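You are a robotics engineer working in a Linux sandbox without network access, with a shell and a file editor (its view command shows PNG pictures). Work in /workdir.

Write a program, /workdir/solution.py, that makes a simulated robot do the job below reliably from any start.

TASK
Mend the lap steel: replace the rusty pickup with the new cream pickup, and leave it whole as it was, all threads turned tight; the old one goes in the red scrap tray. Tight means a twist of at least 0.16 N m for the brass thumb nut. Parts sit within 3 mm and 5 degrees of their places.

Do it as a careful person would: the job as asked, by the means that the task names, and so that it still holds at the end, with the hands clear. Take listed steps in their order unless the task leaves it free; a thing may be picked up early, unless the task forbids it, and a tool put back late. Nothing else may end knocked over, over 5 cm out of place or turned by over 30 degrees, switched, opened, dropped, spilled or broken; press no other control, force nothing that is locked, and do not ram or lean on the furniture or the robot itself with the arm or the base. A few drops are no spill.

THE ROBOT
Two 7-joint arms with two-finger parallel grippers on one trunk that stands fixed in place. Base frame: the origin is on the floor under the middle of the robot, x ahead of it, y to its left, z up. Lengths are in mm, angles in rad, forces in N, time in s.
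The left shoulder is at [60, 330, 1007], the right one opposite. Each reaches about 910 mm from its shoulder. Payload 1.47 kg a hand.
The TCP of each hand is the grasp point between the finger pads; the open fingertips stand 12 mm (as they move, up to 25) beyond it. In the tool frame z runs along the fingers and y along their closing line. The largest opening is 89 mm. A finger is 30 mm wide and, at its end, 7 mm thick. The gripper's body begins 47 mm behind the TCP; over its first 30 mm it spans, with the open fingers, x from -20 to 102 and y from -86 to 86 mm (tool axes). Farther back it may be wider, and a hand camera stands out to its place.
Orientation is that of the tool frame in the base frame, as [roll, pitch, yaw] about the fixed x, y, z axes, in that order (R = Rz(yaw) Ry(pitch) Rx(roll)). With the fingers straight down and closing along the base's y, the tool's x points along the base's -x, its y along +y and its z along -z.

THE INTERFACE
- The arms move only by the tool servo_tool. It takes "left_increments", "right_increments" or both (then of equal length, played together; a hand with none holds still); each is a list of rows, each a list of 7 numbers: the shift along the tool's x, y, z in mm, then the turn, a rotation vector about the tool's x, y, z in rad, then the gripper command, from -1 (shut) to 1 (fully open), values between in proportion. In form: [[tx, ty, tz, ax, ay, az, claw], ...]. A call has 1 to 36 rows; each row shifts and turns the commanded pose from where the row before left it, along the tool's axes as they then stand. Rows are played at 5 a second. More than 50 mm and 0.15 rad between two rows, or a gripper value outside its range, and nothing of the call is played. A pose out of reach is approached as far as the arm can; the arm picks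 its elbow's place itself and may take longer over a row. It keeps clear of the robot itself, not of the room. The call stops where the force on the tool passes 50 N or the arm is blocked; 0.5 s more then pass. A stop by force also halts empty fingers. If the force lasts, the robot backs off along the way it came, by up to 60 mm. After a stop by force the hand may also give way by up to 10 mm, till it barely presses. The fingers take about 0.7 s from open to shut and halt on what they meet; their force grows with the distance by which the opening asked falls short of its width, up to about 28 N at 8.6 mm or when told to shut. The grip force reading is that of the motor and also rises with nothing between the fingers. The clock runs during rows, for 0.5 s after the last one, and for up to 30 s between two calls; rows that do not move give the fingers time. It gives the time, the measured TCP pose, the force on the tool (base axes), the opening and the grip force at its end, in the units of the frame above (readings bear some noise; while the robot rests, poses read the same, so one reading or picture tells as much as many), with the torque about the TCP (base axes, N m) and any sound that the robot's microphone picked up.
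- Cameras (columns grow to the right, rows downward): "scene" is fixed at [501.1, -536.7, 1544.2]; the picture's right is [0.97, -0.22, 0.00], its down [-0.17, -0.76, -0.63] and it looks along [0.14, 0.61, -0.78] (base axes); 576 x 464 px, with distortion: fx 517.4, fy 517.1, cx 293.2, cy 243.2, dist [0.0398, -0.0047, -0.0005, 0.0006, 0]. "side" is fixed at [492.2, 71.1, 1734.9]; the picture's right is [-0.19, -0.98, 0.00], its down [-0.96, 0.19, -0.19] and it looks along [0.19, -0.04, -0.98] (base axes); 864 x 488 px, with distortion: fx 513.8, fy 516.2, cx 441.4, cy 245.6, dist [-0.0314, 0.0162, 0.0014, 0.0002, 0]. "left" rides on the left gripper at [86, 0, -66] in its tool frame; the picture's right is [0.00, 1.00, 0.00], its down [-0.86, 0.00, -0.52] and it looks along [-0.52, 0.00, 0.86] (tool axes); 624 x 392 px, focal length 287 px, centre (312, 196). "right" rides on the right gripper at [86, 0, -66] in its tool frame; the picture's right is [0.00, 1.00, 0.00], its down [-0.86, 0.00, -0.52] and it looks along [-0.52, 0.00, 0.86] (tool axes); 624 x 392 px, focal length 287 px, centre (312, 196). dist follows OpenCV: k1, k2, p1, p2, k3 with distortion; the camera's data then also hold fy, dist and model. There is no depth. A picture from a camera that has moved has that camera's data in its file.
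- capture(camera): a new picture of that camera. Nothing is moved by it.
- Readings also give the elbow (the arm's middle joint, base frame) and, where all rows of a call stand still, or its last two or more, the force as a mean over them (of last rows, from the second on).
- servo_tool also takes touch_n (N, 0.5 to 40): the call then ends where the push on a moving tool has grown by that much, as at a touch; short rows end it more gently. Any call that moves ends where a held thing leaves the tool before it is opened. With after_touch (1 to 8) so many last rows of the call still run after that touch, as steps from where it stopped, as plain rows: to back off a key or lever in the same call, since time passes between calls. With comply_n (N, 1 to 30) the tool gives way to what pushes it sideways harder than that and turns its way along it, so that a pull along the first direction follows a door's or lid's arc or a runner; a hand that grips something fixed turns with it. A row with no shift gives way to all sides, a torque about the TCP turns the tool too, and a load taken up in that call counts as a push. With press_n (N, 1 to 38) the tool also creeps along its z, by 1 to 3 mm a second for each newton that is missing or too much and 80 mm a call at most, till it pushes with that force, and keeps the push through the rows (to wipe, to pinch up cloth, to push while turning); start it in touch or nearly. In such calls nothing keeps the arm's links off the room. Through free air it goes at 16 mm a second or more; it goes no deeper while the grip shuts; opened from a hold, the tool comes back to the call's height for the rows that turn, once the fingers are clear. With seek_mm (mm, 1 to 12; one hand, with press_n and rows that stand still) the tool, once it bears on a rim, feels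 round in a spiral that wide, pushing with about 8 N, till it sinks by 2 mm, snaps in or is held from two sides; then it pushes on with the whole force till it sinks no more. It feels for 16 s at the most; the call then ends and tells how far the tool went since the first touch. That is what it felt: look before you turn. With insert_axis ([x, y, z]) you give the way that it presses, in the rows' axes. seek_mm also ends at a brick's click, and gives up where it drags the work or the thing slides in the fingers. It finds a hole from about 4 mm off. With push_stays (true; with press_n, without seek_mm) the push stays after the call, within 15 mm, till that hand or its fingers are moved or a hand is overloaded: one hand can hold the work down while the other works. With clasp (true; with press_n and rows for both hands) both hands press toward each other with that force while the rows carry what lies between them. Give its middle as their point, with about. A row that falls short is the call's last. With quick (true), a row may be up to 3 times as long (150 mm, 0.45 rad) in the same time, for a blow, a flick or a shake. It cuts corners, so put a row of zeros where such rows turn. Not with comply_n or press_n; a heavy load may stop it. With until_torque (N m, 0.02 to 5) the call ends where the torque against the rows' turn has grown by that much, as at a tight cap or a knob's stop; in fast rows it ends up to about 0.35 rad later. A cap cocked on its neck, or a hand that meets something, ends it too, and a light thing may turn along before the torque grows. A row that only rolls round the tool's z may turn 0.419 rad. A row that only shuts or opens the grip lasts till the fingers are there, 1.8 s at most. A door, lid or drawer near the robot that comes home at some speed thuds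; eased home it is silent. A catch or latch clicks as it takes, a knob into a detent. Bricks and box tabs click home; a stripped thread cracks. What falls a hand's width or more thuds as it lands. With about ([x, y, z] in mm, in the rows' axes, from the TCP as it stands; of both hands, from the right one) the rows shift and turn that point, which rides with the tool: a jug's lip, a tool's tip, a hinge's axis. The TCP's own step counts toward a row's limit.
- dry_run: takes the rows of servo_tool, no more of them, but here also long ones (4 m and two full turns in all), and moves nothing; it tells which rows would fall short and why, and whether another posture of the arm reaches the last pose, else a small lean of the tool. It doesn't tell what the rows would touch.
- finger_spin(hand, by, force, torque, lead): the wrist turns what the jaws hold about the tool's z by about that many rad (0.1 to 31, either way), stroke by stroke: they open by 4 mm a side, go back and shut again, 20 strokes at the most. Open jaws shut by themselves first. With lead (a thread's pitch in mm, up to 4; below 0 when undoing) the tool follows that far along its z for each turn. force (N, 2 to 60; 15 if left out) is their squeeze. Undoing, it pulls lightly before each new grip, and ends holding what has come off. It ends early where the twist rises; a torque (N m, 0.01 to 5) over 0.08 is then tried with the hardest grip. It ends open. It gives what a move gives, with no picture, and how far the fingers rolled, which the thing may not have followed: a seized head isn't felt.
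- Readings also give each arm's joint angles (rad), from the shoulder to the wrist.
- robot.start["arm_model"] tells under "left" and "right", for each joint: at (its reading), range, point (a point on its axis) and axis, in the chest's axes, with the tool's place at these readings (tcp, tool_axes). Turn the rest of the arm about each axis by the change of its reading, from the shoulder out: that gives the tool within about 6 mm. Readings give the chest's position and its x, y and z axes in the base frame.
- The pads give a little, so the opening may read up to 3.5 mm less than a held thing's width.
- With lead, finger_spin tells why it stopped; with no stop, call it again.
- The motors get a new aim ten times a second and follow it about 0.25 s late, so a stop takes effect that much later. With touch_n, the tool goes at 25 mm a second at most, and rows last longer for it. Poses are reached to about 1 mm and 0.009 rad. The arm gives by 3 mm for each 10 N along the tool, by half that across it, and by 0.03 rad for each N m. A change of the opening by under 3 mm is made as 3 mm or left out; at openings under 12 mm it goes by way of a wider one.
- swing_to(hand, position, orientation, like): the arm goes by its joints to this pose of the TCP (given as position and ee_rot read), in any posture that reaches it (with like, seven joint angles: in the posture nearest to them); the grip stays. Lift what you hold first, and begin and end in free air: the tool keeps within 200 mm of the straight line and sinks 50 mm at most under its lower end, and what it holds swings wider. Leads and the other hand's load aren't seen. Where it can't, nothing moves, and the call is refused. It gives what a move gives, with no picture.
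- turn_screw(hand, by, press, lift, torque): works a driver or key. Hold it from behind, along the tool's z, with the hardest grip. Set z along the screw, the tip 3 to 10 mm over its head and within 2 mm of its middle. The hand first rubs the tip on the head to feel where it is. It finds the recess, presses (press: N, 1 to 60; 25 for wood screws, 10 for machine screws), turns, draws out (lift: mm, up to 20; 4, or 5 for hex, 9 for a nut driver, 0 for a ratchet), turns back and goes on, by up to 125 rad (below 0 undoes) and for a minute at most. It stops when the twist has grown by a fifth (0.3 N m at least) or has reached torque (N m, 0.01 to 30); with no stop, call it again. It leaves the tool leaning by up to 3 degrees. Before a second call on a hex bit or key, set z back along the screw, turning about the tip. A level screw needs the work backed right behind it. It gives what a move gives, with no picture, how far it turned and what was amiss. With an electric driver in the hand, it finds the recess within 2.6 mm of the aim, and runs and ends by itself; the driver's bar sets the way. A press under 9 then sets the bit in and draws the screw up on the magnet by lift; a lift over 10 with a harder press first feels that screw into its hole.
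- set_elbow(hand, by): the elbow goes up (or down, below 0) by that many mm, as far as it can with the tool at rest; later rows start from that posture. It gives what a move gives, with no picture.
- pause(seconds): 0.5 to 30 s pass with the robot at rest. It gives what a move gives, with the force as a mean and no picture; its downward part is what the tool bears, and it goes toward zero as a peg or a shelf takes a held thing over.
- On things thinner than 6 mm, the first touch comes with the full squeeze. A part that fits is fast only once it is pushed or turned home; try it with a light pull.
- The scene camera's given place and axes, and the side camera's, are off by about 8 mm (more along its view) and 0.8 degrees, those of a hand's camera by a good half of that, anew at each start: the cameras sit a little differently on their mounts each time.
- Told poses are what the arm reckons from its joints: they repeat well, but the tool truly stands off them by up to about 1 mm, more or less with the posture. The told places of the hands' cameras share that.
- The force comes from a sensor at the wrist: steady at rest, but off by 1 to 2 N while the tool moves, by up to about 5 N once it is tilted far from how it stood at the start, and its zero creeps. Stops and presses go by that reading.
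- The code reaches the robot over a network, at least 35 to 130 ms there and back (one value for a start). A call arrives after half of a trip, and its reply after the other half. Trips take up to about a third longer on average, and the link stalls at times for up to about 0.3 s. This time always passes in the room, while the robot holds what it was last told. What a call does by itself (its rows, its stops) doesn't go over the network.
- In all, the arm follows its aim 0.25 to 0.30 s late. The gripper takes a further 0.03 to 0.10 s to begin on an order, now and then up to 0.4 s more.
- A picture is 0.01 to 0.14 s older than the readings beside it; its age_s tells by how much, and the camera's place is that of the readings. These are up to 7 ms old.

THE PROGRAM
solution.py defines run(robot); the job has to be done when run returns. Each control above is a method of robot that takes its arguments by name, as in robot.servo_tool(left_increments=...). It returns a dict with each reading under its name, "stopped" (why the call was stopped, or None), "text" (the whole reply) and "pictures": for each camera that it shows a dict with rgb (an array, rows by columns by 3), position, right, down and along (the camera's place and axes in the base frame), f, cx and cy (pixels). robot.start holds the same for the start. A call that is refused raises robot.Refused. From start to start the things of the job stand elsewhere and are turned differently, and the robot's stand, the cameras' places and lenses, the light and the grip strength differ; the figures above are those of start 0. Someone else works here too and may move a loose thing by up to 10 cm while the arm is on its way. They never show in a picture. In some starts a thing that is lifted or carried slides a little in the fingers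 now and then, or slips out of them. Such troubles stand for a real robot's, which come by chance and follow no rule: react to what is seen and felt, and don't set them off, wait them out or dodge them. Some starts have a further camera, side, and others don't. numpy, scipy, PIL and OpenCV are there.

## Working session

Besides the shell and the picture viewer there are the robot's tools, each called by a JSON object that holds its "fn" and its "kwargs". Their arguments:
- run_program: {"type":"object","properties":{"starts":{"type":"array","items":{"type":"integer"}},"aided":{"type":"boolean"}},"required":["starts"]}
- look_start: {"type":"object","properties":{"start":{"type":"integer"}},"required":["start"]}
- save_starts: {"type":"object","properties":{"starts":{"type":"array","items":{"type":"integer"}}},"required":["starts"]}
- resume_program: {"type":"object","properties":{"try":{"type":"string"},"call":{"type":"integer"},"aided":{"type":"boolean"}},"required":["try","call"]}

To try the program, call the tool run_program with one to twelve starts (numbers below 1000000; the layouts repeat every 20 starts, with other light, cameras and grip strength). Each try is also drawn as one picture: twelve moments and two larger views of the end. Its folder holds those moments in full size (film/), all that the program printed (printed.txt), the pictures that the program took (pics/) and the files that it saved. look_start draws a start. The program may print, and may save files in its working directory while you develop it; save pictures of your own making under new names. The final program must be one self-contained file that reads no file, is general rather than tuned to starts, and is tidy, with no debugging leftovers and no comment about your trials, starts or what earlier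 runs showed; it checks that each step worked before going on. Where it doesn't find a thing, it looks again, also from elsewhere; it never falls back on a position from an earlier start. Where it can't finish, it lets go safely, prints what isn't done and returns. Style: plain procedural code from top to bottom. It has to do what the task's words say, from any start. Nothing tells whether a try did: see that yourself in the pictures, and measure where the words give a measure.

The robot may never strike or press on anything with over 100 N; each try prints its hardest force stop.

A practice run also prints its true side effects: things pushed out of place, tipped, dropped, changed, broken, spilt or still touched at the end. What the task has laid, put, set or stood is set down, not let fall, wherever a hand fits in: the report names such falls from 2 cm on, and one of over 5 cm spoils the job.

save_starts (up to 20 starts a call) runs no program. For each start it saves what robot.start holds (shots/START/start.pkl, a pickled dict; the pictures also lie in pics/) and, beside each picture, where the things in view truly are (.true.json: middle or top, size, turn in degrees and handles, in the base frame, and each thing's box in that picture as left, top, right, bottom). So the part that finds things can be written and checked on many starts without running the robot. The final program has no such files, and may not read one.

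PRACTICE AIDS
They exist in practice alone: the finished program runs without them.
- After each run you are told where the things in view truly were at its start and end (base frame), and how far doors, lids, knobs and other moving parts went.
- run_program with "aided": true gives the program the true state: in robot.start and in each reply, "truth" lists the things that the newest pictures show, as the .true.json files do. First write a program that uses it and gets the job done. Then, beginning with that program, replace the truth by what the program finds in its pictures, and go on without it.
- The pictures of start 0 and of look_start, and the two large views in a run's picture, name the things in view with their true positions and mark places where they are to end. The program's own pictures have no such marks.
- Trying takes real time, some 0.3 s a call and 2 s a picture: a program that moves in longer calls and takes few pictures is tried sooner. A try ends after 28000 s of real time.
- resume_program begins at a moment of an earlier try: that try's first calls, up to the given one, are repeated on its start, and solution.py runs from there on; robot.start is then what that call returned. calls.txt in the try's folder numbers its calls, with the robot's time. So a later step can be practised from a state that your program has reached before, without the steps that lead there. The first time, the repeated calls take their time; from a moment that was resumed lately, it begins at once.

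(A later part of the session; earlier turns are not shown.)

```bash
cd /workdir; cat src/c_arms.py src/d_seeing.py
```

```text
# ---------------------------------------------------------------- the arms

HANDS = ("left", "right")
HANG = frame(turn=np.diag([1.0, -1.0, -1.0]))  # fingers down, camera on the +x side
HAND_BODY = [block(-20, 30, -86, 86, -77, -47), block(30, 102, -40, 40, -100, -47), disc(0, 0, 48, -250, -90)]
TRAVEL_HEIGHT = TABLE + 135
OPEN = 89
EASY_POSTURE = [0, 0.3, 0, 1.8, 0, 1.1, 0]  # elbow up and forward, no joint near its stop


def begin(robot):
    """All that the program keeps track of."""
    job = SimpleNamespace(robot=robot, reading=robot.start, arms={}, worker=None, places={}, lost=set(), doubted=set(),
                          seated={"old pickup", "hand rest", "nut"}, bare=np.zeros(PLAN.shape[:2], bool))
    for hand in HANDS:
        shoulder = np.add(robot.start["chest position"], robot.start["arm_model"][hand]["point"][0])
        job.arms[hand] = SimpleNamespace(shoulder=shoulder, aim=tool_pose(job, hand), opening=OPEN,
                                         mount=np.eye(4), held=None, grip=None, width=0)
    return job


def tool_pose(job, hand):
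    return frame(job.reading[hand + "_position"], Rotation.from_euler("xyz", job.reading[hand + "_ee_rot"]).as_matrix())


def outward(job, hand, place):
    """The direction from the shoulder to a place."""
    x, y = place[:2] - job.arms[hand].shoulder[:2]
    return np.arctan2(y, x)


def nearest_hands(job, place):
    return sorted(HANDS, key=lambda hand: np.linalg.norm(place - job.arms[hand].shoulder))


def within_reach(job, hand, pose):
    """The wrist lies 247 mm behind the TCP and 76 mm aside; the arm must not be quite stretched."""
    wrist = apply(pose, (0, 0, -247)) - job.arms[hand].shoulder
    along = wrist @ pose[:3, 2]
    return np.hypot(along, np.linalg.norm(wrist - along * pose[:3, 2]) - 76) < 634


def is_easy(job, hand, pose):
    """Whether the arm reaches a pose without straightening its wrist or winding it up."""
    facing_out = frame(turn=-outward(job, hand, pose[:3, 3]) * UP) @ pose
    return within_reach(job, hand, pose) and facing_out[0, 2] < 0.45 and abs(roll_of(facing_out @ HANG)) < 2.4


def height_map(job, without=None):
    heights = np.full(PLAN.shape[:2], TABLE, np.float32)
    known = [solid for name, pose in job.places.items() if name != without for solid in solids(name, pose)]
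    for solid in sorted(known, key=lambda solid: solid[:, 2].max()):
        fill_hull(heights, cell_of(solid), float(solid[:, 2].max()))
    return heights


def headroom(heights, points):
    """How far the points could sink before one of them met something."""
    return (points[:, 2] - sample(heights, cell_of(points)[None], TABLE, cv2.INTER_NEAREST)[0]).min()


@cache
def hand_points(opening):
    """Points all over a hand, in the tool's frame."""
    fingers = finger_solids(opening)
    return np.vstack([*fingers, skin(fingers[:4], 1200)[0], skin(fingers[4:], 400)[0], skin(HAND_BODY, 700)[0]])


def way_between(job, hand, start, goal, step):
    """The poses along a straight move that rolls the wrist the way it has room."""
    turn = inverse(start) @ goal
    roll = roll_of(turn)
    if abs(roll) > 0.3:
        joints = job.reading[hand + "_joint angles"]
        wound = (joints[4] + joints[6]) * (-1 if hand == "left" else 1)
        wound += outward(job, hand, goal[:3, 3]) - outward(job, hand, start[:3, 3])
        roll = wrap(wound + roll) - wound
    lean = rotation_vector(turn @ frame(turn=-roll * UP))
    shift = goal[:3, 3] - start[:3, 3]
    count = int(max(np.linalg.norm(shift) / step, (abs(roll) + np.linalg.norm(lean)) / 0.14)) + 1
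    return [frame(share * shift) @ start @ frame(turn=share * lean) @ frame(turn=share * roll * UP)
            for share in np.linspace(0, 1, count + 1)[1:]]


def is_holding(job, hand, width):
    return job.reading[hand + "_gripper_force"] > 8 and abs(job.reading[hand + "_opening"] - width) < 5


def follow(job, hand, poses, opening=None, **options):
    """Moves the tool through these poses. With a touch asked for, tells whether it ended so."""
    arm = job.arms[hand]
    arm.opening = arm.opening if opening is None else opening
    steps = [inverse(a) @ b for a, b in zip([arm.aim, *poses], poses)]
    rows = [[*step[:3, 3].tolist(), *rotation_vector(step).tolist(), 2 * arm.opening / OPEN - 1] for step in steps]
    for first in range(0, len(rows), 36):
        job.reading = job.robot.servo_tool(**{hand + "_increments": rows[first:first + 36]}, **options)
        if job.reading["stopped"]:
            break
    stopped, reached, goal = job.reading["stopped"], tool_pose(job, hand), poses[-1]
    aim, way = goal, (goal - arm.aim)[:3, 3]
    if stopped and way.any():
        aim = frame(way * ((reached - goal)[:3, 3] @ way) / (way @ way)) @ goal
    # The robot keeps its commanded pose between calls, and a reading is only a coarse sample of it.
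    close = distance(aim, reached) < 2.5 and angle_between(aim, reached) < 0.025
    error = np.append((reached - aim)[:3, 3], rotation_vector(reached @ inverse(aim)))
    arm.aim = nudged(aim, np.eye(3), 0.3 * error) if close else reached
    if arm.held:
        name = arm.held
        job.places[name] = reached @ inverse(arm.grip)
        if not is_holding(job, hand, arm.width):
            arm.held = None
            job.lost.add(name)
            raise Setback(f"the {name} slipped from the fingers")
    if stopped and "touch_n" in options:
        return True
    if stopped or distance(goal, reached) > 8 or angle_between(goal, reached) > 0.08:
        raise Setback(f"the {hand} arm did not get there ({stopped or 'it fell short'})")
    return False


def move(job, hand, goal, opening=None, step=40, **options):
    return follow(job, hand, way_between(job, hand, job.arms[hand].aim, goal, step), opening, **options)


def set_jaws(job, hand, opening):
    follow(job, hand, [job.arms[hand].aim] * 5, opening)


def spin(job, hand, **options):
    """Lets the robot turn the nut stroke by stroke; gives its reason for stopping early."""
    job.reading = job.robot.finger_spin(hand=hand, force=25, **options)
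    arm = job.arms[hand]
    arm.aim = tool_pose(job, hand)
    arm.opening = 0 if is_holding(job, hand, THINGS["nut"].width) else job.reading[hand + "_opening"]
    return job.reading["stopped"]


def go_over(job, hand, goal, opening):
    """Up, across and down; straight there if the goal is close by."""
    start = job.arms[hand].aim
    if np.linalg.norm((goal - start)[:2, 3]) > 12 or angle_between(start, goal) > 0.2:
        if start[2, 3] < TRAVEL_HEIGHT - 3:
            move(job, hand, raised(start, TRAVEL_HEIGHT - start[2, 3]), step=20)
        if goal[2, 3] < TRAVEL_HEIGHT - 3:
            move(job, hand, raised(goal, TRAVEL_HEIGHT - goal[2, 3]), opening, step=30)
    move(job, hand, goal, opening, step=30)


def is_wound_up(job, hand):
    """Whether the shoulder or the wrist has turned over, so that a joint may soon be at its stop."""
    return np.abs(job.reading[hand + "_joint angles"])[[0, 2, 4]].max() > 1.7


def go_home(job, hand):
    """Takes an empty hand out of the way, to its own side; going by the joints unwinds the arm."""
    arm = job.arms[hand]
    home = frame(arm.shoulder * (1, 1.55, 1) + (500, 0, 0)) @ HANG
    if distance(arm.aim, home) < 20 and not is_wound_up(job, hand):
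        return
    with suppress(Setback):
        move(job, hand, raised(arm.aim, max(0, TRAVEL_HEIGHT + 60 - arm.aim[2, 3])), step=20)
    with suppress(job.robot.Refused):
        job.reading = job.robot.swing_to(hand=hand, position=home[:3, 3].tolist(), orientation=[np.pi, 0, 0],
                                         like=EASY_POSTURE)
        arm.aim = tool_pose(job, hand)
    move(job, hand, home, OPEN)


def travel(job, hand, goal, opening=OPEN):
    """Takes an empty hand to a pose, over all that is on the table."""
    go_home(job, HANDS[hand == "left"])
    if is_wound_up(job, hand):
        go_home(job, hand)
    go_over(job, hand, goal, opening)


def low_way(job, hand, pose, clearance):
    """The tool's poses that take the held part to above a pose, low over what is there, so that it cannot fall far."""
    arm = job.arms[hand]
    heights = np.maximum(height_map(job, arm.held), TABLE + 31)  # the tray may have been moved into the way
    heights = cv2.dilate(heights, np.ones((3, 3)))
    part = solids(arm.held, inverse(arm.grip))
    load = np.vstack([hand_points(arm.width), skin(part, 800)[0], *part])
    way = [arm.aim, *way_between(job, hand, arm.aim, pose @ arm.grip, 10)]
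    floors = [tool[2, 3] - headroom(heights, apply(tool, load)) for tool in way]
    poses = [arm.aim]
    for n, tool in enumerate(way):
        height = max(floors[max(n - 1, 0):n + 2]) + clearance
        poses += way_between(job, hand, poses[-1], raised(tool, height - tool[2, 3]), 13)
    return poses[1:]


def outlook(job, hand, place, reach, aside=0.0, lean=0.0):
    """A tool pose whose camera sees a place from so far; aside turns it from facing the shoulder."""
    away = outward(job, hand, place)
    seen_at = apply(CAMERA_ON_TOOL, (0, -0.09 * reach, reach))
    for lean in np.arange(lean, 1.0, 0.06):
        leaning = frame(place, lean * np.array([np.sin(away), -np.cos(away), 0]))
        pose = leaning @ frame(turn=(away + aside) * UP) @ HANG @ frame(-seen_at)
        if within_reach(job, hand, pose):
            break
    return pose


# ---------------------------------------------------------------- finding things

NEAR = (3, 3, 0.8, 0.002, 0.002, 0.03)
ROUGH = (12, 12, 3, 0.003, 0.003, 0.1)
FLAT = (3, 3, 2, 0.01, 0.01, 0.1)
ASKEW = (3, 3, 3, 0.1, 0.1, 0.1)


def look(job, camera):
    picture = job.robot.capture(camera=camera)["pictures"][camera]
    if camera in HANDS:
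        return make_view(picture, job.arms[camera].mount, job.reading[camera + "_opening"])
    return make_view(picture)


def look_at(job, hand, place, reach, aside=0.0, lean=0.0):
    pose = outlook(job, hand, place, reach, aside, lean)
    travel(job, hand, raised(pose, max(0, 20 - headroom(height_map(job), apply(pose, hand_points(OPEN))))))
    return look(job, hand)


def look_wide(job, hand, place):
    return look_at(job, hand, place, 400, lean=0.45)


def look_round(job, hand, place):
    """Three close views of a place, from different sides."""
    return [look_at(job, hand, place, *stand) for stand in ((190, 1.35, 0), (215, 0, 0.35), (190, -1.35, 0))]


def note_bare_table(job, view):
    """Brings the map of bare table up to date wherever no known thing is in the way."""
    known = view.blind.copy()
    for name, pose in job.places.items():
        for solid in solids(name, pose):
            paint(known, view, solid, 255)
    seen = from_above(view, np.float32(cv2.dilate(known, np.ones((11, 11))) == 0), TABLE) > 0.99
    seen &= np.linalg.norm(PLAN - view.camera[:2, 3], axis=2) < 1.6 * (view.camera[2, 3] - TABLE)
    teal = cv2.medianBlur(from_above(view, likeness(view, TEAL), TABLE), 3) > 0.3
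    job.bare[seen] = teal[seen]


def note_place(job, name, pose):
    job.places[name] = pose
    job.lost.discard(name)
    if name == "guitar":
        for part in job.seated:
            job.places[part] = pose @ THINGS[part].seat


def note_lost(job, name):
    job.lost.add(name)
    job.seated.discard(name)


def off_seat(job, name, pose):
    """How far a part is from its place on the guitar: sideways, up and in angle."""
    seat = job.places["guitar"] @ THINGS[name].seat
    off = inverse(seat) @ twin(name, pose, seat)
    return np.linalg.norm(off[:2, 3]), off[2, 3], angle_between(off, np.eye(4))


def unhidden(job, name, pose, view):
    """The view made blind wherever something else may stand in front of a thing."""
    blind, top = view.blind.copy(), corners(name, pose)[:, 2].max() if name != "guitar" else 0
    for other in set(job.places) - {name} - job.lost:
        place = job.places[other]
        centre, eye = apply(inverse(place), (middle(name, pose), view.camera[:3, 3]))
        taller = other in PARTS and corners(other, place)[:, 2].max() > top
        for solid in solids(other):
            nearest = np.clip(centre, solid.min(0), solid.max(0))
            if taller or (name in PARTS and other not in PARTS and (eye - nearest) @ (nearest - centre) > 0):
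                paint(blind, view, apply(place, solid), 255)
    return SimpleNamespace(**{**vars(view), "blind": blind})


def outline_only(view):
    """The view with all that is red made even, so that the tray's inner rim is not taken for its outer one."""
    return SimpleNamespace(**{**vars(view), "colour": np.minimum(view.colour * np.float32([0, 1, 0.5]), 0.9)})


def is_in_pocket(job, name, pose):
    return THINGS[name].shape is PICKUP and np.linalg.norm(middle(name, pose) - job.places["guitar"][:3, 3]) < 12


def proud_of_pocket(job, pose):
    """A pickup's shape, less what the pocket hides of it."""
    floor = (-np.inf, -np.inf, job.places["guitar"][2, 3])
    return [(apply(inverse(pose), np.maximum(apply(pose, PICKUP[0][0]), floor)), 1), *PICKUP[1:]]


def match(job, name, views, guess, slack, axes=np.eye(3)):
    """Fits a thing near a guess; gives the fit if its edges and its colour are there, and a pickup's poles."""
    pocketed = is_in_pocket(job, name, guess)
    shape = proud_of_pocket(job, guess) if pocketed else THINGS[name].shape
    views = [unhidden(job, name, guess, view) for view in views]
    found = fit(shape, guess, [outline_only(view) for view in views] if name == "tray" else views, slack, axes)
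    if found.support < 0.6 or (THINGS[name].shape is PICKUP and len(found.marks) > 10 and found.marks.mean() < 0.45):
        return None
    if pocketed and corners(name, found.pose)[:, 2].min() < job.places["guitar"][2, 3] - POCKET_DEPTH - 2.5:
        return None  # that is the rim of the empty pocket
    return found if np.mean([colour_share(name, shape, found.pose, view) for view in views]) > 0.3 else None


def best_of(fits):
    return max(filter(None, fits), key=lambda found: found.merit, default=None)


def match_any_roll(job, name, views, guess):
    """A pickup's long faces look alike: fits the roll whose poles show, or else the next one that hides them."""
    fits = [match(job, name, views, rolled(name, guess, n * np.pi / 2), FLAT) for n in range(4)]
    return max(filter(None, fits), key=lambda found: found.marks.sum() * (len(found.marks) > 10), default=None)


def see(job, name, view):
    """Finds a thing where it should be, or else standing on the table nearby; notes its pose."""
    if name in job.lost:
        found = None
    elif THINGS[name].shape is PICKUP and tilt(job.places[name]) > 1:
        found = match_any_roll(job, name, [view], job.places[name])
    else:
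        found = match(job, name, [view], job.places[name], NEAR)
    if found is None or found.support < 0.75:
        score, pose = spot(name, view)
        found = best_of([found, match(job, name, [view], pose, ROUGH) if score > 0.4 else None])
    if found is None:
        note_lost(job, name)
        raise Setback(f"the {name} is not where it was")
    note_place(job, name, found.pose)


def see_in_hand(job, hand, view):
    """Measures how the held part sits between the fingers; tells whether that worked."""
    arm = job.arms[hand]
    guess, axes = view.tool @ inverse(arm.grip), view.tool[:3, :3]
    sunk = match(job, arm.held, [view], guess, (0.7, 1, 4, 0.01, 0.02, 0.01), axes)
    slid = match(job, arm.held, [view], guess, (6, 1, 6, 0.015, 0.2, 0.015), axes)
    found = sunk if sunk and (not slid or sunk.support > slid.support - 0.08) else slid
    if found:
        job.places[arm.held] = found.pose
        arm.grip = inverse(found.pose) @ view.tool
    return bool(found)


def regions(job, name, view):
    """A number for each pixel by what it should show: 0 table, 1 wood, 254 a border or the room, 255 a finger."""
    guitar = job.places["guitar"]
    rows, columns = np.nonzero(job.bare)
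    table = PLAN[rows, columns][cv2.convexHull(np.c_[columns, rows], returnPoints=False).ravel()]
    rays = np.dstack([(np.dstack(np.meshgrid(*map(np.arange, view.blind.shape[::-1]))) - view.centre) / view.f,
                      np.ones(view.blind.shape)]) @ view.camera[:3, :3].T
    ground = view.camera[:3, 3] + rays * (TABLE - view.camera[2, 3]) / np.minimum(rays[..., 2:], -0.1)
    top = np.zeros(PLAN.shape[:2], np.uint8)
    fill_hull(top, cell_of(table), 1)
    on_table = sample(cv2.erode(top, np.ones((3, 3))), cell_of(ground), 0, cv2.INTER_NEAREST) > 0
    numbers = np.where(on_table & (apply(inverse(guitar), ground)[..., 0] < 110), 0, 254).astype(np.uint8)
    for solid, material in GUITAR + [(POCKET_MOUTH, 6 if name == "old pickup" else 1)]:
        paint(numbers, view, apply(guitar, solid), material or 3)
    for number, other in enumerate(set(job.places) - {name, "guitar"} - job.lost, 7):
        for solid in solids(other, job.places[other]):
            paint(numbers, view, solid, number)
    numbers[cv2.morphologyEx(numbers, cv2.MORPH_GRADIENT, np.ones((7, 7))) > 0] = 254
    return np.maximum(numbers, view.blind)


def evidence(job, name, view):
    """From -1 to 1 for each pixel: whether it looks more like the part than like what should be there."""
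    numbers = regions(job, name, view)
    like = likeness(view, THINGS[name].colour)
    signs = np.minimum(2 * like - 1, 0) * (numbers == 254)
    for number in np.unique(numbers[numbers < 254]):
        inside = numbers == number
        signs[inside] = (like - likeness(view, (*np.median(view.colour[inside], axis=0)[1:], 0.22, 0.22)))[inside]
    wood = numbers == 1
    if name == "old pickup" and wood.any():  # rust has the colour of wood, but is mottled
        light = view.colour[..., 0]
        smooth = cv2.GaussianBlur(light * wood, (0, 0), 3) / cv2.GaussianBlur(wood + 1e-6, (0, 0), 3)
        mottle = cv2.medianBlur(np.uint8(np.minimum(abs(light - smooth) * wood * 1000, 255)), 7)[wood]
        signs[wood] = 2 * np.clip((mottle - np.median(mottle) - 4) / 20, 0, 1) * np.minimum(3 * like[wood], 1) - 1
    return np.float32(signs)


def covered(views, maps, surface, turns, places):
    """For many poses at once: the evidence that the part's outline takes in, in square mm."""
    points, normals = surface
    total = np.zeros(len(places))
    for view, image in zip(views, maps):
        seen = (view.camera[:3, :3].T @ turns).astype(np.float32)
        at = seen @ points.T + np.float32(apply(inverse(view.camera), places))[..., None]
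        depth = np.maximum(at[:, 2], 20)
        area = np.maximum(-(at * (seen @ normals.T)).sum(1), 0) / depth ** 3
        pixels = (at[:, :2] / depth[:, None]).transpose(0, 2, 1) * view.f + np.float32(view.centre)
        total += (area * sample(image, pixels)).sum(1) * (view.camera[2, 3] - TABLE) ** 2
    return total / len(views)


def scatter(views, maps, count, dice):
    """Random points above the table that lie on the evidence in one of the views."""
    odds = np.array([np.maximum(cv2.blur(image, (7, 7)), 0) ** 2 for image in maps], float) + 1e-12
    which, rows, columns = np.unravel_index(dice.choice(odds.size, count, p=odds.ravel() / odds.sum()), odds.shape)
    cameras = np.array([view.camera for view in views])[which]
    rays = np.c_[(np.c_[columns, rows] - views[0].centre) / views[0].f, np.ones(count)]
    rays = (cameras[:, :3, :3] @ rays[..., None])[..., 0]
    return cameras[:, :3, 3] + rays * (dice.uniform(TABLE, TABLE + 70, (count, 1)) - cameras[:, 2:3, 3]) / rays[:, 2:]


def hunt(job, name, views, maps, lie=None):
    """The likeliest poses of a part: random ones, each then improved by trials.

    With a lie, the part rests flat, rolled by that angle about its x; without one it may lean anyhow.
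    """
    dice, count = np.random.default_rng(0), 12000
    centre, heights = middle(name), height_map(job, name)
    surface = np.float32(skin([solid - centre for solid in solids(name)], 240))
    depth = centre[2] - corners(name, rolled(name, np.eye(4), lie or 0))[:, 2].min()
    freedom = np.array([6, 6, 6, 0.25, 0.25, 0.25] if lie is None else [6, 6, 0, 0, 0, 0.25])
    turns = Rotation.from_rotvec(dice.uniform(-np.pi, np.pi, (count, 1)) * UP) * Rotation.from_rotvec(
        dice.normal(size=(count, 3)) * dice.choice((0.5, 2), (count, 1)) if lie is None else (lie, 0, 0))
    places = scatter(views, maps, count, dice) - turns.apply(dice.choice(surface[0], count)) / 2
    for number, spread in enumerate(np.geomspace(1, 0.1, 24)):
        if lie is not None:
            places[:, 2] = sample(heights, cell_of(places)[None], TABLE, cv2.INTER_NEAREST)[0] + depth
        scores = covered(views, maps, surface, turns.as_matrix(), places)
        winners = np.arange(0, len(scores), 8) + scores.reshape(-1, 8).argmax(1)
        winners = winners[np.argsort(-scores[winners])[:300 - 10 * number]]
        best = [frame(places[n], turns[n].as_matrix()) @ frame(-centre) for n in winners[:70] if scores[n] > 40]
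        jumps = dice.normal(size=(8 * len(winners), 6)) * spread * freedom
        jumps[::8] = 0
        turns = Rotation.from_rotvec(jumps[:, 3:]) * turns[winners.repeat(8)]
        places = np.clip(places[winners.repeat(8)] + jumps[:, :3], (-2000, -2000, TABLE + 8), (2000, 2000, TABLE + 85))
    poses = []
    for pose in best:
        if all(distance(pose, other) > 8 or angle_between(twin(name, pose, other), other) > 0.3 for other in poses):
            poses.append(pose)
    return poses


def pin_down(job, name, views):
    """The pose of a part, however it lies, from close views; None if it does not show there."""
    maps, side = [evidence(job, name, view) for view in views], THINGS[name].side
    flat = [pose for lie in (0, side, -side, np.pi) for pose in hunt(job, name, views, maps, lie)[:2]]
    askew = hunt(job, name, views, maps)[:5] + [job.places["guitar"] @ THINGS[name].seat]
    askew += [rolled(name, askew[0], n * np.pi / 2) for n in (1, 2, 3)]  # an outline hardly tells which side is up
    if THINGS[name].shape is PICKUP:  # it may lie in the pocket on any side, or wedged on an edge
        sunk = job.places["guitar"] @ THINGS[name].seat
        askew += [raised(rolled(name, sunk, n * np.pi / 4), 5 * (n % 2)) for n in range(1, 8)]
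    if name in job.places:  # it may have fallen straight down
        last = job.places[name]
        askew.append(raised(last, -headroom(height_map(job, name), corners(name, last))))
    flat = best_of(match(job, name, views, guess, FLAT) for guess in flat)
    askew = best_of(match(job, name, views, guess, ASKEW) for guess in askew)
    found = flat if flat and (not askew or flat.merit > 0.9 * askew.merit) else askew
    if found and THINGS[name].shape is PICKUP:
        found = match_any_roll(job, name, views, found.pose) or found
    return found and found.pose


def lookouts(job, name):
    """One view after another: over the thing's last place, from the fixed cameras, then along the table."""
    if name in job.places:
        place = np.append(job.places[name][:2, 3], TABLE)
        yield look_wide(job, nearest_hands(job, place)[0], place)
    for hand in HANDS:
        go_home(job, hand)
    for camera in job.robot.start["pictures"]:
        if camera not in HANDS:
            yield look(job, camera)
    for y in (100, 400, -200, -500):
        place = np.array([640, y, TABLE])
        yield look_wide(job, nearest_hands(job, place)[0], place)


def leads(job, name):
    """The places worth a close look for a thing, one after another."""
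    if name in PARTS and name in job.places:
        yield job.places[name]
    for view in lookouts(job, name):
        if name in PARTS:
            yield from hunt(job, name, [view], [evidence(job, name, view)])[:1]
        else:
            score, guess = spot(name, view)
            yield from [guess] if score > 0.4 else []


def search(job, name):
    """Looks for a thing that is not where it was, and makes sure of it from close by."""
    if name in job.places and name not in job.lost:
        return
    note_lost(job, name)
    for guess in leads(job, name):
        place = middle(name, guess) if name in PARTS else guess[:3, 3]
        hand = nearest_hands(job, place)[0]
        with suppress(Setback):
            if name not in PARTS:
                return see(job, name, look_at(job, hand, place, 340, lean=0.2))
            pose = pin_down(job, name, look_round(job, hand, place))
            if pose is not None:
                return note_place(job, name, pose)
    job.lost.add("guitar")  # a part is told from its background, and that may have moved
    raise Setback(f"the {name} is nowhere to be seen")


def solve_mount(views, fits, height, weight):
    """How the camera sits on its mount, and the pose of a level thing, from fits of it in several views."""
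    guess = frame((*fits[0].pose[:2, 3], height), heading(fits[0].pose) * UP)
    spread = np.array([5, 5, 5, 0.008, 0.008, 0.008, 30, 30, 0.3, 0.0005, 0.0005, 0.2] + [0.4] * 3 * len(views))

    def unpack(values):
        values = values * spread
        return frame(values[:3], values[3:6]), nudged(guess, np.eye(3), values[6:12]), values[12:].reshape(-1, 3)

    def misses(values):
        mount, pose, arm_errors = unpack(values)
        terms = [values]
        for view, found, error in zip(views, fits, arm_errors):
            pixels = project(view, apply(pose, found.points) + error, view.told @ mount)
            terms.append(((pixels - found.targets) * found.normals).sum(1) * weight / np.sqrt(len(pixels)))
        return np.concatenate(terms)

    result = least_squares(misses, np.zeros(len(spread)))
    if result.cost > weight ** 2 * len(views):
        raise Setback("the views do not agree")
    return unpack(result.x)[:2]


def calibrate(job, hand, name, height, weight):
    """Looks at a thing from three sides to learn both its pose and how the hand's camera sits."""
    search(job, name)
    wide = look_wide(job, hand, job.places[name][:3, 3])
    see(job, name, wide)
    views = look_round(job, hand, job.places[name][:3, 3])
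    fits = [match(job, name, [view], job.places[name], (6, 6, 5, 0.01, 0.01, 0.02)) for view in views]
    if not all(fits):
        raise Setback(f"the {name} is not where it was")
    job.arms[hand].mount, pose = solve_mount(views, fits, height, weight)
    note_place(job, name, pose)
    wide.camera = wide.told @ job.arms[hand].mount
    note_bare_table(job, wide)


def survey(job):
    """Finds the guitar, the tray and the new pickup, and calibrates both hands' cameras."""
    start = job.robot.start
    views = {camera: make_view(picture, opening=start.get(camera + "_opening"))
             for camera, picture in start["pictures"].items()}
    for name in {"guitar", "tray", "new pickup"} - set(job.places):
        score, pose = max((spot(name, view) for view in views.values()), key=lambda item: item[0])
        if score > 0.5:
            note_place(job, name, pose)
    for hand in HANDS:
        note_bare_table(job, views[hand])
        go_home(job, hand)
    search(job, "guitar")
    job.worker, helper = nearest_hands(job, job.places["guitar"][:3, 3])
    calibrate(job, helper, "tray", TABLE, weight=4)
    calibrate(job, job.worker, "guitar", TABLE + 42, weight=10)
```

```bash
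cd /workdir; cat src/e_job.py
```

```text
# ---------------------------------------------------------------- choosing grips and places

HOVER = 40
SHORT_OF = frame(-HOVER * UP)
LEANS = np.arange(-0.4, 1.16, 0.025)  # about the closing line; above 0 the camera rises
UPS = np.array([np.sin(LEANS), 0 * LEANS, -np.cos(LEANS)])  # upward at each lean, in the tool's frame


def facing(job, hand, name, pose):
    """The same pose of a symmetric thing, with its x as nearly as may be away from the shoulder."""
    return twin(name, pose, frame(turn=outward(job, hand, pose[:3, 3]) * UP))


def wide_of(width):
    return min(width + 17, OPEN)


def fits_at(job, hand, heights, tool, width):
    """Whether a hand can come to this pose with open fingers, and close them, without meeting anything."""
    stages = ((tool, width), (tool, wide_of(width)), (tool @ SHORT_OF, wide_of(width)))
    return (is_easy(job, hand, tool) and within_reach(job, hand, raised(tool, HOVER))
            and all(headroom(heights, apply(pose, hand_points(opening))) > 1 for pose, opening in stages))


def square_grip(job, hand, name, poses, most_lean):
    """The usual grip on an upright part, leaning as little as lets the hand take it to all these poses."""
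    heights, thing = height_map(job, name), THINGS[name]
    for hold, lean in product(thing.holds, np.arange(0, most_lean + 0.01, 0.05)):
        grip = frame((hold + 14 * np.sin(lean)) * UP) @ HANG @ frame(turn=(0, lean, 0))
        tools = [facing(job, hand, name, pose) @ grip for pose in poses]
        if (tilt(poses[0]) < 0.25 and fits_at(job, hand, heights, tools[0], thing.width)
                and all(within_reach(job, hand, raised(tool, HOVER)) for tool in tools)):
            return grip
    return None


def pinches(name, pose):
    """The many ways to pinch a part as it lies: how awkward each is, the tool's pose and the width."""
    for (axis, width, point), side in product(THINGS[name].pinches, (-1, 1)):
        across = side * pose[:3, :3] @ axis
        if abs(across[2]) < 0.55:
            ahead = np.cross(UP, across) / np.hypot(*across[:2])
            level = frame(apply(pose, point), np.array([ahead, across, np.cross(ahead, across)]).T)
            for lean, aside, depth in product(np.arange(-3, 6) * 0.15, (-10, -5, 0, 5, 10), np.arange(9, -5, -2.6)):
                cost = 0.5 * abs(lean) + abs(across[2]) + 0.02 * (abs(aside) - depth) + 0.005 * (abs(point[0]) + width)
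                yield cost, level @ frame(turn=(0, lean, 0)) @ frame((aside, 0, depth - fingertip(width))), width


@cache
def hand_depths(width):
    """How far a hand reaches below its TCP at each lean, both holding this width and letting it go."""
    return (np.vstack([*finger_solids(width), *finger_solids(wide_of(width)), *HAND_BODY]) @ UPS).min(0)


def setting_lean(name, grip, width):
    """How the tool is to lean when it sets the part on the table, and how poor the outcome is.

    Upright is best. A part that cannot be righted in one go is laid on its side, to be taken anew.
    """
    part = inverse(grip)
    hand_first = hand_depths(width) < (corners(name, part) @ UPS).min(0) + 2.5
    tilts = np.arccos(np.clip(part[:3, 2] @ UPS, -1, 1))
    on_end = abs(part[:3, 0] @ UPS) * (THINGS[name].period > 0)
    costs = np.where(tilts < THINGS[name].steady, tilts, 2 + abs(tilts - np.pi / 2) + on_end)
    costs += 0.2 * abs(LEANS) + 9 * hand_first
    return LEANS[costs.argmin()], costs.min()


def any_grip(job, name):
    """The hand, tool pose and width with which a part is best taken as it lies and set down again."""
    pose, heights = job.places[name], height_map(job, name)
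    plans = sorted(((cost + setting_lean(name, inverse(pose) @ tool, width)[1], tool, width)
                    for cost, tool, width in pinches(name, pose)), key=lambda plan: plan[0])
    hands = nearest_hands(job, pose[:3, 3])
    for (_, tool, width), hand in product(plans, hands):
        if fits_at(job, hand, heights, tool, width):
            return hand, tool, width
    note_lost(job, name)
    raise Setback(f"there is no way to take the {name} as it lies")


def resting(job, hand, place, aside):
    """The pose in which a hand, turned aside from facing outward, sets its part on the table at a place."""
    arm = job.arms[hand]
    lean, _ = setting_lean(arm.held, arm.grip, arm.width)
    pose = frame(turn=(outward(job, hand, place) + aside) * UP) @ HANG @ frame(turn=(0, lean, 0)) @ inverse(arm.grip)
    return frame(place - (*middle(arm.held, pose)[:2], corners(arm.held, pose)[:, 2].min())) @ pose


def room_for(job, name):
    """For each cell of the table, how far bare table reaches beyond the part's ends there."""
    bare = np.uint8(job.bare & (height_map(job, name) == TABLE))
    return cv2.distanceTransform(bare, cv2.DIST_L2, 5) * CELL - max(corners(name)[:, 0].max(), 30)


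def free_place(job, hand, wish, taker):
    """A bare place near the wished one, from which the taker can have the held part; and the hand's turn there."""
    arm = job.arms[hand]
    heights, room = height_map(job, arm.held), room_for(job, arm.held)[::3, ::3]
    places = np.c_[PLAN[::3, ::3][room > 8], np.full((room > 8).sum(), TABLE)]
    places = places[np.argsort(np.linalg.norm(places - wish, axis=1) - 3 * np.minimum(room[room > 8], 30))]
    lean, outcome = setting_lean(arm.held, arm.grip, arm.width)
    top_out = np.copysign(np.pi / 2, arm.grip[1, 2])  # a part on its side is best taken with its top pointing outward
    for place, aside in product(places, (0,) if outcome < 2 and lean < 0.4 else (top_out, -top_out)):
        if (within_reach(job, taker, frame(place + 2 * HOVER * UP) @ HANG)
                and fits_at(job, hand, heights, resting(job, hand, place, aside) @ arm.grip, arm.width)):
            return place, aside
    raise Setback(f"there is no room to put the {arm.held} down")


# ---------------------------------------------------------------- taking and placing

def approach(job, hand, name, tool, width):
    """Looks at a part from just short of a tool pose and, if it is where it was thought to be, closes in."""
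    before = job.places[name]
    travel(job, hand, tool @ SHORT_OF, wide_of(width))
    try:
        see(job, "guitar" if name in job.seated else name, look(job, hand))
    except Setback:
        if name not in job.doubted:
            job.doubted.add(name)
            raise
        note_place(job, name, before)  # it shows badly from here, but a search has just made sure of it
    job.doubted.discard(name)
    pose = twin(name, job.places[name], before)
    if distance(before, pose) > 10 or angle_between(before, pose) > 0.2:
        return False
    job.places[name], tool = pose, pose @ inverse(before) @ tool
    move(job, hand, tool @ SHORT_OF @ frame(10 * UP))
    if move(job, hand, tool, step=5, touch_n=5) and distance(job.arms[hand].aim, tool) > 2.5:
        note_lost(job, name)
        raise Setback(f"the fingers met something on the way to the {name}")
    return True


def lift(job, hand, name, grip, width):
    arm = job.arms[hand]
    if not is_holding(job, hand, width):
        note_lost(job, name)
        raise Setback(f"the fingers missed the {name}")
    arm.held, arm.grip, arm.width = name, grip, width
    job.seated.discard(name)
    clear = raised(arm.aim, 14)
    if all(move(job, hand, clear, step=3, touch_n=5) for _ in range(3)):
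        raise Setback(f"the {name} is stuck")
    see_in_hand(job, hand, look(job, hand))


def take(job, hand, name, tool, width):
    """Picks a part up; tells whether it was still there to be picked up so."""
    grip = inverse(job.places[name]) @ tool
    if not approach(job, hand, name, tool, width):
        return False
    set_jaws(job, hand, 0)
    lift(job, hand, name, grip, width)
    return True


def fetch(job, name, seat, most_lean=0.2):
    """Takes a part squarely, in a hand that reaches the seat. One that lies askew or too far off is first moved."""
    hands = nearest_hands(job, seat[:3, 3])
    for _ in range(7):
        search(job, name)
        grips = {hand: square_grip(job, hand, name, [job.places[name], seat], most_lean) for hand in hands}
        hand = next((hand for hand in hands if grips[hand] is not None), None)
        if hand:
            job.places[name] = facing(job, hand, name, job.places[name])
            if take(job, hand, name, job.places[name] @ grips[hand], THINGS[name].width):
                return hand
        else:
            hand, tool, width = any_grip(job, name)
            if take(job, hand, name, tool, width):
                put_on_table(job, hand, job.places[name][:3, 3], hands[0])
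    raise Setback(f"the {name} cannot be brought where it belongs")


def carry(job, hand, pose):
    """Moves the held part, too gently to tow the guitar. One that catches is looked at and taken higher."""
    for clearance in (9, 14, 22):
        if not follow(job, hand, low_way(job, hand, pose, clearance), touch_n=3.5):
            return
        see_in_hand(job, hand, look(job, hand))
    raise Setback(f"the {job.arms[hand].held} catches on something")


def bring(job, hand, pose):
    """Carries the held part over a pose. Near its pocket, a pickup keeps to a lane clear of stud and hand rest."""
    name = job.arms[hand].held
    if THINGS[name].shape is PICKUP:
        here, lane = job.places[name], [frame(job.places["guitar"][:3, :3] @ (x, -28, 0)) for x in (0, -130)]
        start, end = off_seat(job, name, here)[0], off_seat(job, name, pose)[0]
        if start < 10 < end:
            for shift in lane:
                carry(job, hand, shift @ here)
        elif end < 10 and start > 100:
            for shift in reversed(lane):
                carry(job, hand, shift @ pose)
    carry(job, hand, pose)


def lower(job, hand, pose):
    """Lowers the held part to a pose till it touches; gives how far above the pose it stopped."""
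    arm = job.arms[hand]
    height = (job.places[arm.held] - pose)[2, 3]
    move(job, hand, raised(pose, height) @ arm.grip)
    if height < 15 or not move(job, hand, raised(pose, 13) @ arm.grip, step=4, touch_n=4):
        move(job, hand, raised(pose, -6) @ arm.grip, step=1.5, touch_n=4)
    return (job.places[arm.held] - pose)[2, 3]


def release(job, hand):
    """Opens the fingers, draws them back and gives a picture of what they left."""
    arm = job.arms[hand]
    arm.held = None
    set_jaws(job, hand, wide_of(arm.width))
    move(job, hand, arm.aim @ SHORT_OF, step=10)
    return look(job, hand)


def put_on_table(job, hand, wish, taker):
    name = job.arms[hand].held
    for _ in range(4):
        place, aside = free_place(job, hand, wish, taker)
        bring(job, hand, resting(job, hand, place, aside))
        view = look(job, hand)
        seen = see_in_hand(job, hand, view)  # if not, the part may hang lower than is thought
        note_bare_table(job, view)
        column, row = np.round(cell_of(place)).astype(int)
        if room_for(job, name)[row, column] > 0:
            if lower(job, hand, resting(job, hand, place, aside)) < 12 or not seen:
                view = release(job, hand)
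                with suppress(Setback):  # a part that has rolled over is searched for when it is needed
                    see(job, name, view)
                return
            job.bare &= np.linalg.norm(PLAN - place[:2], axis=2) > 30
    raise Setback(f"no clear place was found for the {name}")


def put_into(job, hand, base, seat):
    """Lowers the held part to its seat in the tray or on the guitar; gives how far above it stopped."""
    name = job.arms[hand].held
    for _ in range(3):
        before = job.places[base] @ seat
        bring(job, hand, facing(job, hand, name, before))
        view = look(job, hand)
        if not see_in_hand(job, hand, view):
            raise Setback(f"the {name} does not sit well in the fingers")
        see(job, base, view)
        pose = job.places[base] @ seat
        if distance(before, pose) < 10:
            return lower(job, hand, twin(name, pose, job.places[name]))
    raise Setback(f"the {base} does not stay put")


# ---------------------------------------------------------------- the nut

NUT_GRIP = raised(HANG, THINGS["nut"].holds[0])
THREAD = 6  # its length; the pitch is 1
TIGHT = 0.16  # N m


def on_stud(job):
    aside, above, angle = off_seat(job, "nut", job.places["nut"])
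    return aside < 2.5 and above < 10 and angle < 0.12


def go_to_nut(job, hand):
    if not approach(job, hand, "nut", facing(job, hand, "nut", job.places["nut"]) @ NUT_GRIP, THINGS["nut"].width):
        raise Setback("the nut is not where it was")


def centre_on_nut(job, hand):
    """Sets the open fingers squarely round the nut, as high as it now stands on its stud; gives that height."""
    arm = job.arms[hand]
    view = look(job, hand)
    see(job, "guitar", view)
    seat = job.places["guitar"] @ THINGS["nut"].seat
    height = np.clip((arm.aim - seat @ NUT_GRIP)[2, 3], 0, THREAD)
    found = match(job, "nut", [view], raised(seat, height), (0.4, 0.4, 3, 0.01, 0.01, 0))
    if found is None:
        note_lost(job, "nut")
        raise Setback("the nut is not on its stud")
    height = (found.pose - seat)[2, 3]
    job.places["nut"] = frame(seat[:3, 3] + height * UP, heading(arm.aim) * UP)
    move(job, hand, job.places["nut"] @ NUT_GRIP, step=3)
    return height


def comes_away(job, hand):
    """Grips the nut and pulls lightly; lets go again if the thread still holds it."""
    set_jaws(job, hand, 0)
    if not move(job, hand, raised(job.arms[hand].aim, 6), step=1, touch_n=5):
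        return True
    set_jaws(job, hand, wide_of(THINGS["nut"].width))
    centre_on_nut(job, hand)
    return False


def unscrew(job, hand):
    go_to_nut(job, hand)
    job.seated.discard("nut")
    height = centre_on_nut(job, hand)
    for _ in range(10):
        spin(job, hand, by=-float(np.clip(2 * np.pi * (THREAD + 0.5 - height), 5, 31)), lead=-1)
        if not is_holding(job, hand, THINGS["nut"].width):
            height = centre_on_nut(job, hand)
            if height < THREAD - 0.7 or not comes_away(job, hand):
                continue
        return lift(job, hand, "nut", NUT_GRIP, THINGS["nut"].width)
    raise Setback("the nut does not come off")


def holds_twist(job, hand):
    """Turns the gripped nut on by a few degrees at most, till the wrist at rest feels the twist that is asked for."""
    idle, twist = job.reading[hand + "_moment"][2], 0
    set_jaws(job, hand, 0)
    for _ in range(7):
        follow(job, hand, [job.arms[hand].aim @ frame(turn=0.02 * UP)] * 4)
        twist = job.reading[hand + "_moment"][2] - idle
        if twist > 1.1 * TIGHT:
            break
    set_jaws(job, hand, wide_of(THINGS["nut"].width))
    return twist > 1.1 * TIGHT


def screw_tight(job, hand):
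    for turn in (3, 31, 31, 31, 31, 31):
        stopped = spin(job, hand, by=turn, lead=1, torque=1.5 * TIGHT)
        height = centre_on_nut(job, hand)
        if stopped and height < 1.8 and holds_twist(job, hand):
            return
    raise Setback("the nut does not come tight")


# ---------------------------------------------------------------- the steps

def take_nut_off(job):
    hand, name = job.worker, "nut"
    search(job, "guitar")
    search(job, name)
    beside = apply(job.places["guitar"], (-135, 75, 0))
    if on_stud(job):
        unscrew(job, hand)
        put_on_table(job, hand, beside, hand)
    elif corners(name, job.places[name])[:, 2].min() > TABLE + 15 or tilt(job.places[name]) > 0.2:
        hand, tool, width = any_grip(job, name)
        if not take(job, hand, name, tool, width):
            raise Setback("the nut is not where it was")
        put_on_table(job, hand, beside, job.worker)


def take_rest_off(job):
    """Stands the hand rest across the fretboard, out of the pickups' way."""
    name, stand = "hand rest", frame((0, -84, 0))
    search(job, "guitar")
    hand = fetch(job, name, job.places["guitar"] @ stand, most_lean=0.45)
    if put_into(job, hand, "guitar", stand) > 6:
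        raise Setback(f"the {name} does not come to stand")
    see(job, name, release(job, hand))


def in_tray(job, name):
    points = apply(inverse(job.places["tray"]), corners(name, job.places[name]))
    return (abs(points) < (69, 49, 34)).all()


def scrap(job, name):
    for thing in ("guitar", "tray", name):
        search(job, thing)
    floor = frame(4 * UP)
    if not in_tray(job, name):
        hand = fetch(job, name, job.places["tray"] @ floor)
        if put_into(job, hand, "tray", floor) > 7:
            raise Setback(f"the {name} does not reach the tray's floor")
        view = release(job, hand)
        see(job, "tray", view)
        see(job, name, view)
    if not in_tray(job, name):
        raise Setback(f"the {name} is not in the tray")


def is_seated(job, name):
    aside, above, angle = off_seat(job, name, job.places[name])
    return np.hypot(aside, above) < 2.2 and angle < 0.05


def check_seated(job, name, view):
    see(job, "guitar", view)
    found = match(job, name, [view], job.places["guitar"] @ THINGS[name].seat, (0.5, 0.5, 0.3, 0.003, 0.003, 0.005))
    if found and found.support > 0.75:
        job.places[name] = found.pose
    else:
        note_lost(job, name)
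        search(job, name)
    if not is_seated(job, name):
        raise Setback(f"the {name} does not sit right")
    job.seated.add(name)


def put_on(job, name):
    """Fits a pickup or the hand rest to the guitar; where it catches, pushes a little, then tries just beside."""
    search(job, "guitar")
    search(job, name)
    if is_seated(job, name):
        return job.seated.add(name)
    seat = THINGS[name].seat
    hand = fetch(job, name, job.places["guitar"] @ seat, most_lean=0.45)
    for beside in ((0, 0, 0), (0, 0.8, 0), (0, -0.8, 0), (0.8, 0, 0), (-0.8, 0, 0)):
        gap = put_into(job, hand, "guitar", frame(beside) @ seat)
        if gap > 2.5:
            move(job, hand, raised(job.arms[hand].aim, -gap - 5), step=1, touch_n=10)
        if off_seat(job, name, job.places[name])[1] < 2.5:
            return check_seated(job, name, release(job, hand))
    raise Setback(f"the {name} does not go home")


def put_nut_on(job):
    hand, name = job.worker, "nut"
    search(job, "guitar")
    search(job, name)
    if on_stud(job):
        go_to_nut(job, hand)
    else:
        thread = raised(THINGS[name].seat, THREAD)
        hand = fetch(job, name, job.places["guitar"] @ thread, most_lean=0)
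        if abs(put_into(job, hand, "guitar", thread)) > 2.5:
            raise Setback("the nut does not find its stud")
        job.arms[hand].held = None
    screw_tight(job, hand)
    move(job, hand, raised(job.arms[hand].aim, HOVER), step=10)
    view = look_at(job, hand, apply(job.places["guitar"], (-15, 0, 0)), 200)
    check_seated(job, "nut", view)
    check_seated(job, "hand rest", view)


def let_go(job):
    """Sets down whatever a hand still holds and takes the hands from the work."""
    for hand, arm in job.arms.items():
        try:
            if arm.held:
                put_on_table(job, hand, job.places[arm.held][:3, 3], hand)
        except (Setback, job.robot.Refused) as trouble:
            print(f"While setting down: {trouble}.")
        try:
            if arm.held:
                move(job, hand, raised(arm.aim, TABLE + 15 - arm.aim[2, 3]), step=3, touch_n=4)
                note_lost(job, arm.held)
                arm.held = None
            if arm.opening == 0:
                set_jaws(job, hand, wide_of(max(job.reading[hand + "_opening"], 24)))
            go_home(job, hand)
        except (Setback, job.robot.Refused) as trouble:
            print(f"While letting go: {trouble}.")


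TRIES = 10


def attempt(job, what, step, *arguments):
    for _ in range(TRIES):
        try:
            step(job, *arguments)
            return True
        except (Setback, job.robot.Refused) as trouble:
            print(f"Could not yet {what}: {trouble}.")
            let_go(job)
    return False


STEPS = (
    ("find the guitar", survey),
    ("take the nut off", take_nut_off),
    ("take the hand rest off", take_rest_off),
    ("put the old pickup in the tray", scrap, "old pickup"),
    ("fit the new pickup", put_on, "new pickup"),
    ("put the hand rest back", put_on, "hand rest"),
    ("screw the nut tight", put_nut_on),
)


def run(robot):
    job = begin(robot)
    for number, step in enumerate(STEPS):
        if not attempt(job, *step):
            print("Not done: " + "; ".join(left[0] for left in STEPS[number:]) + ".")
            break
    else:
        print("The lap steel is mended.")
    for hand in HANDS:
        attempt(job, "clear the hands", go_home, hand)
```

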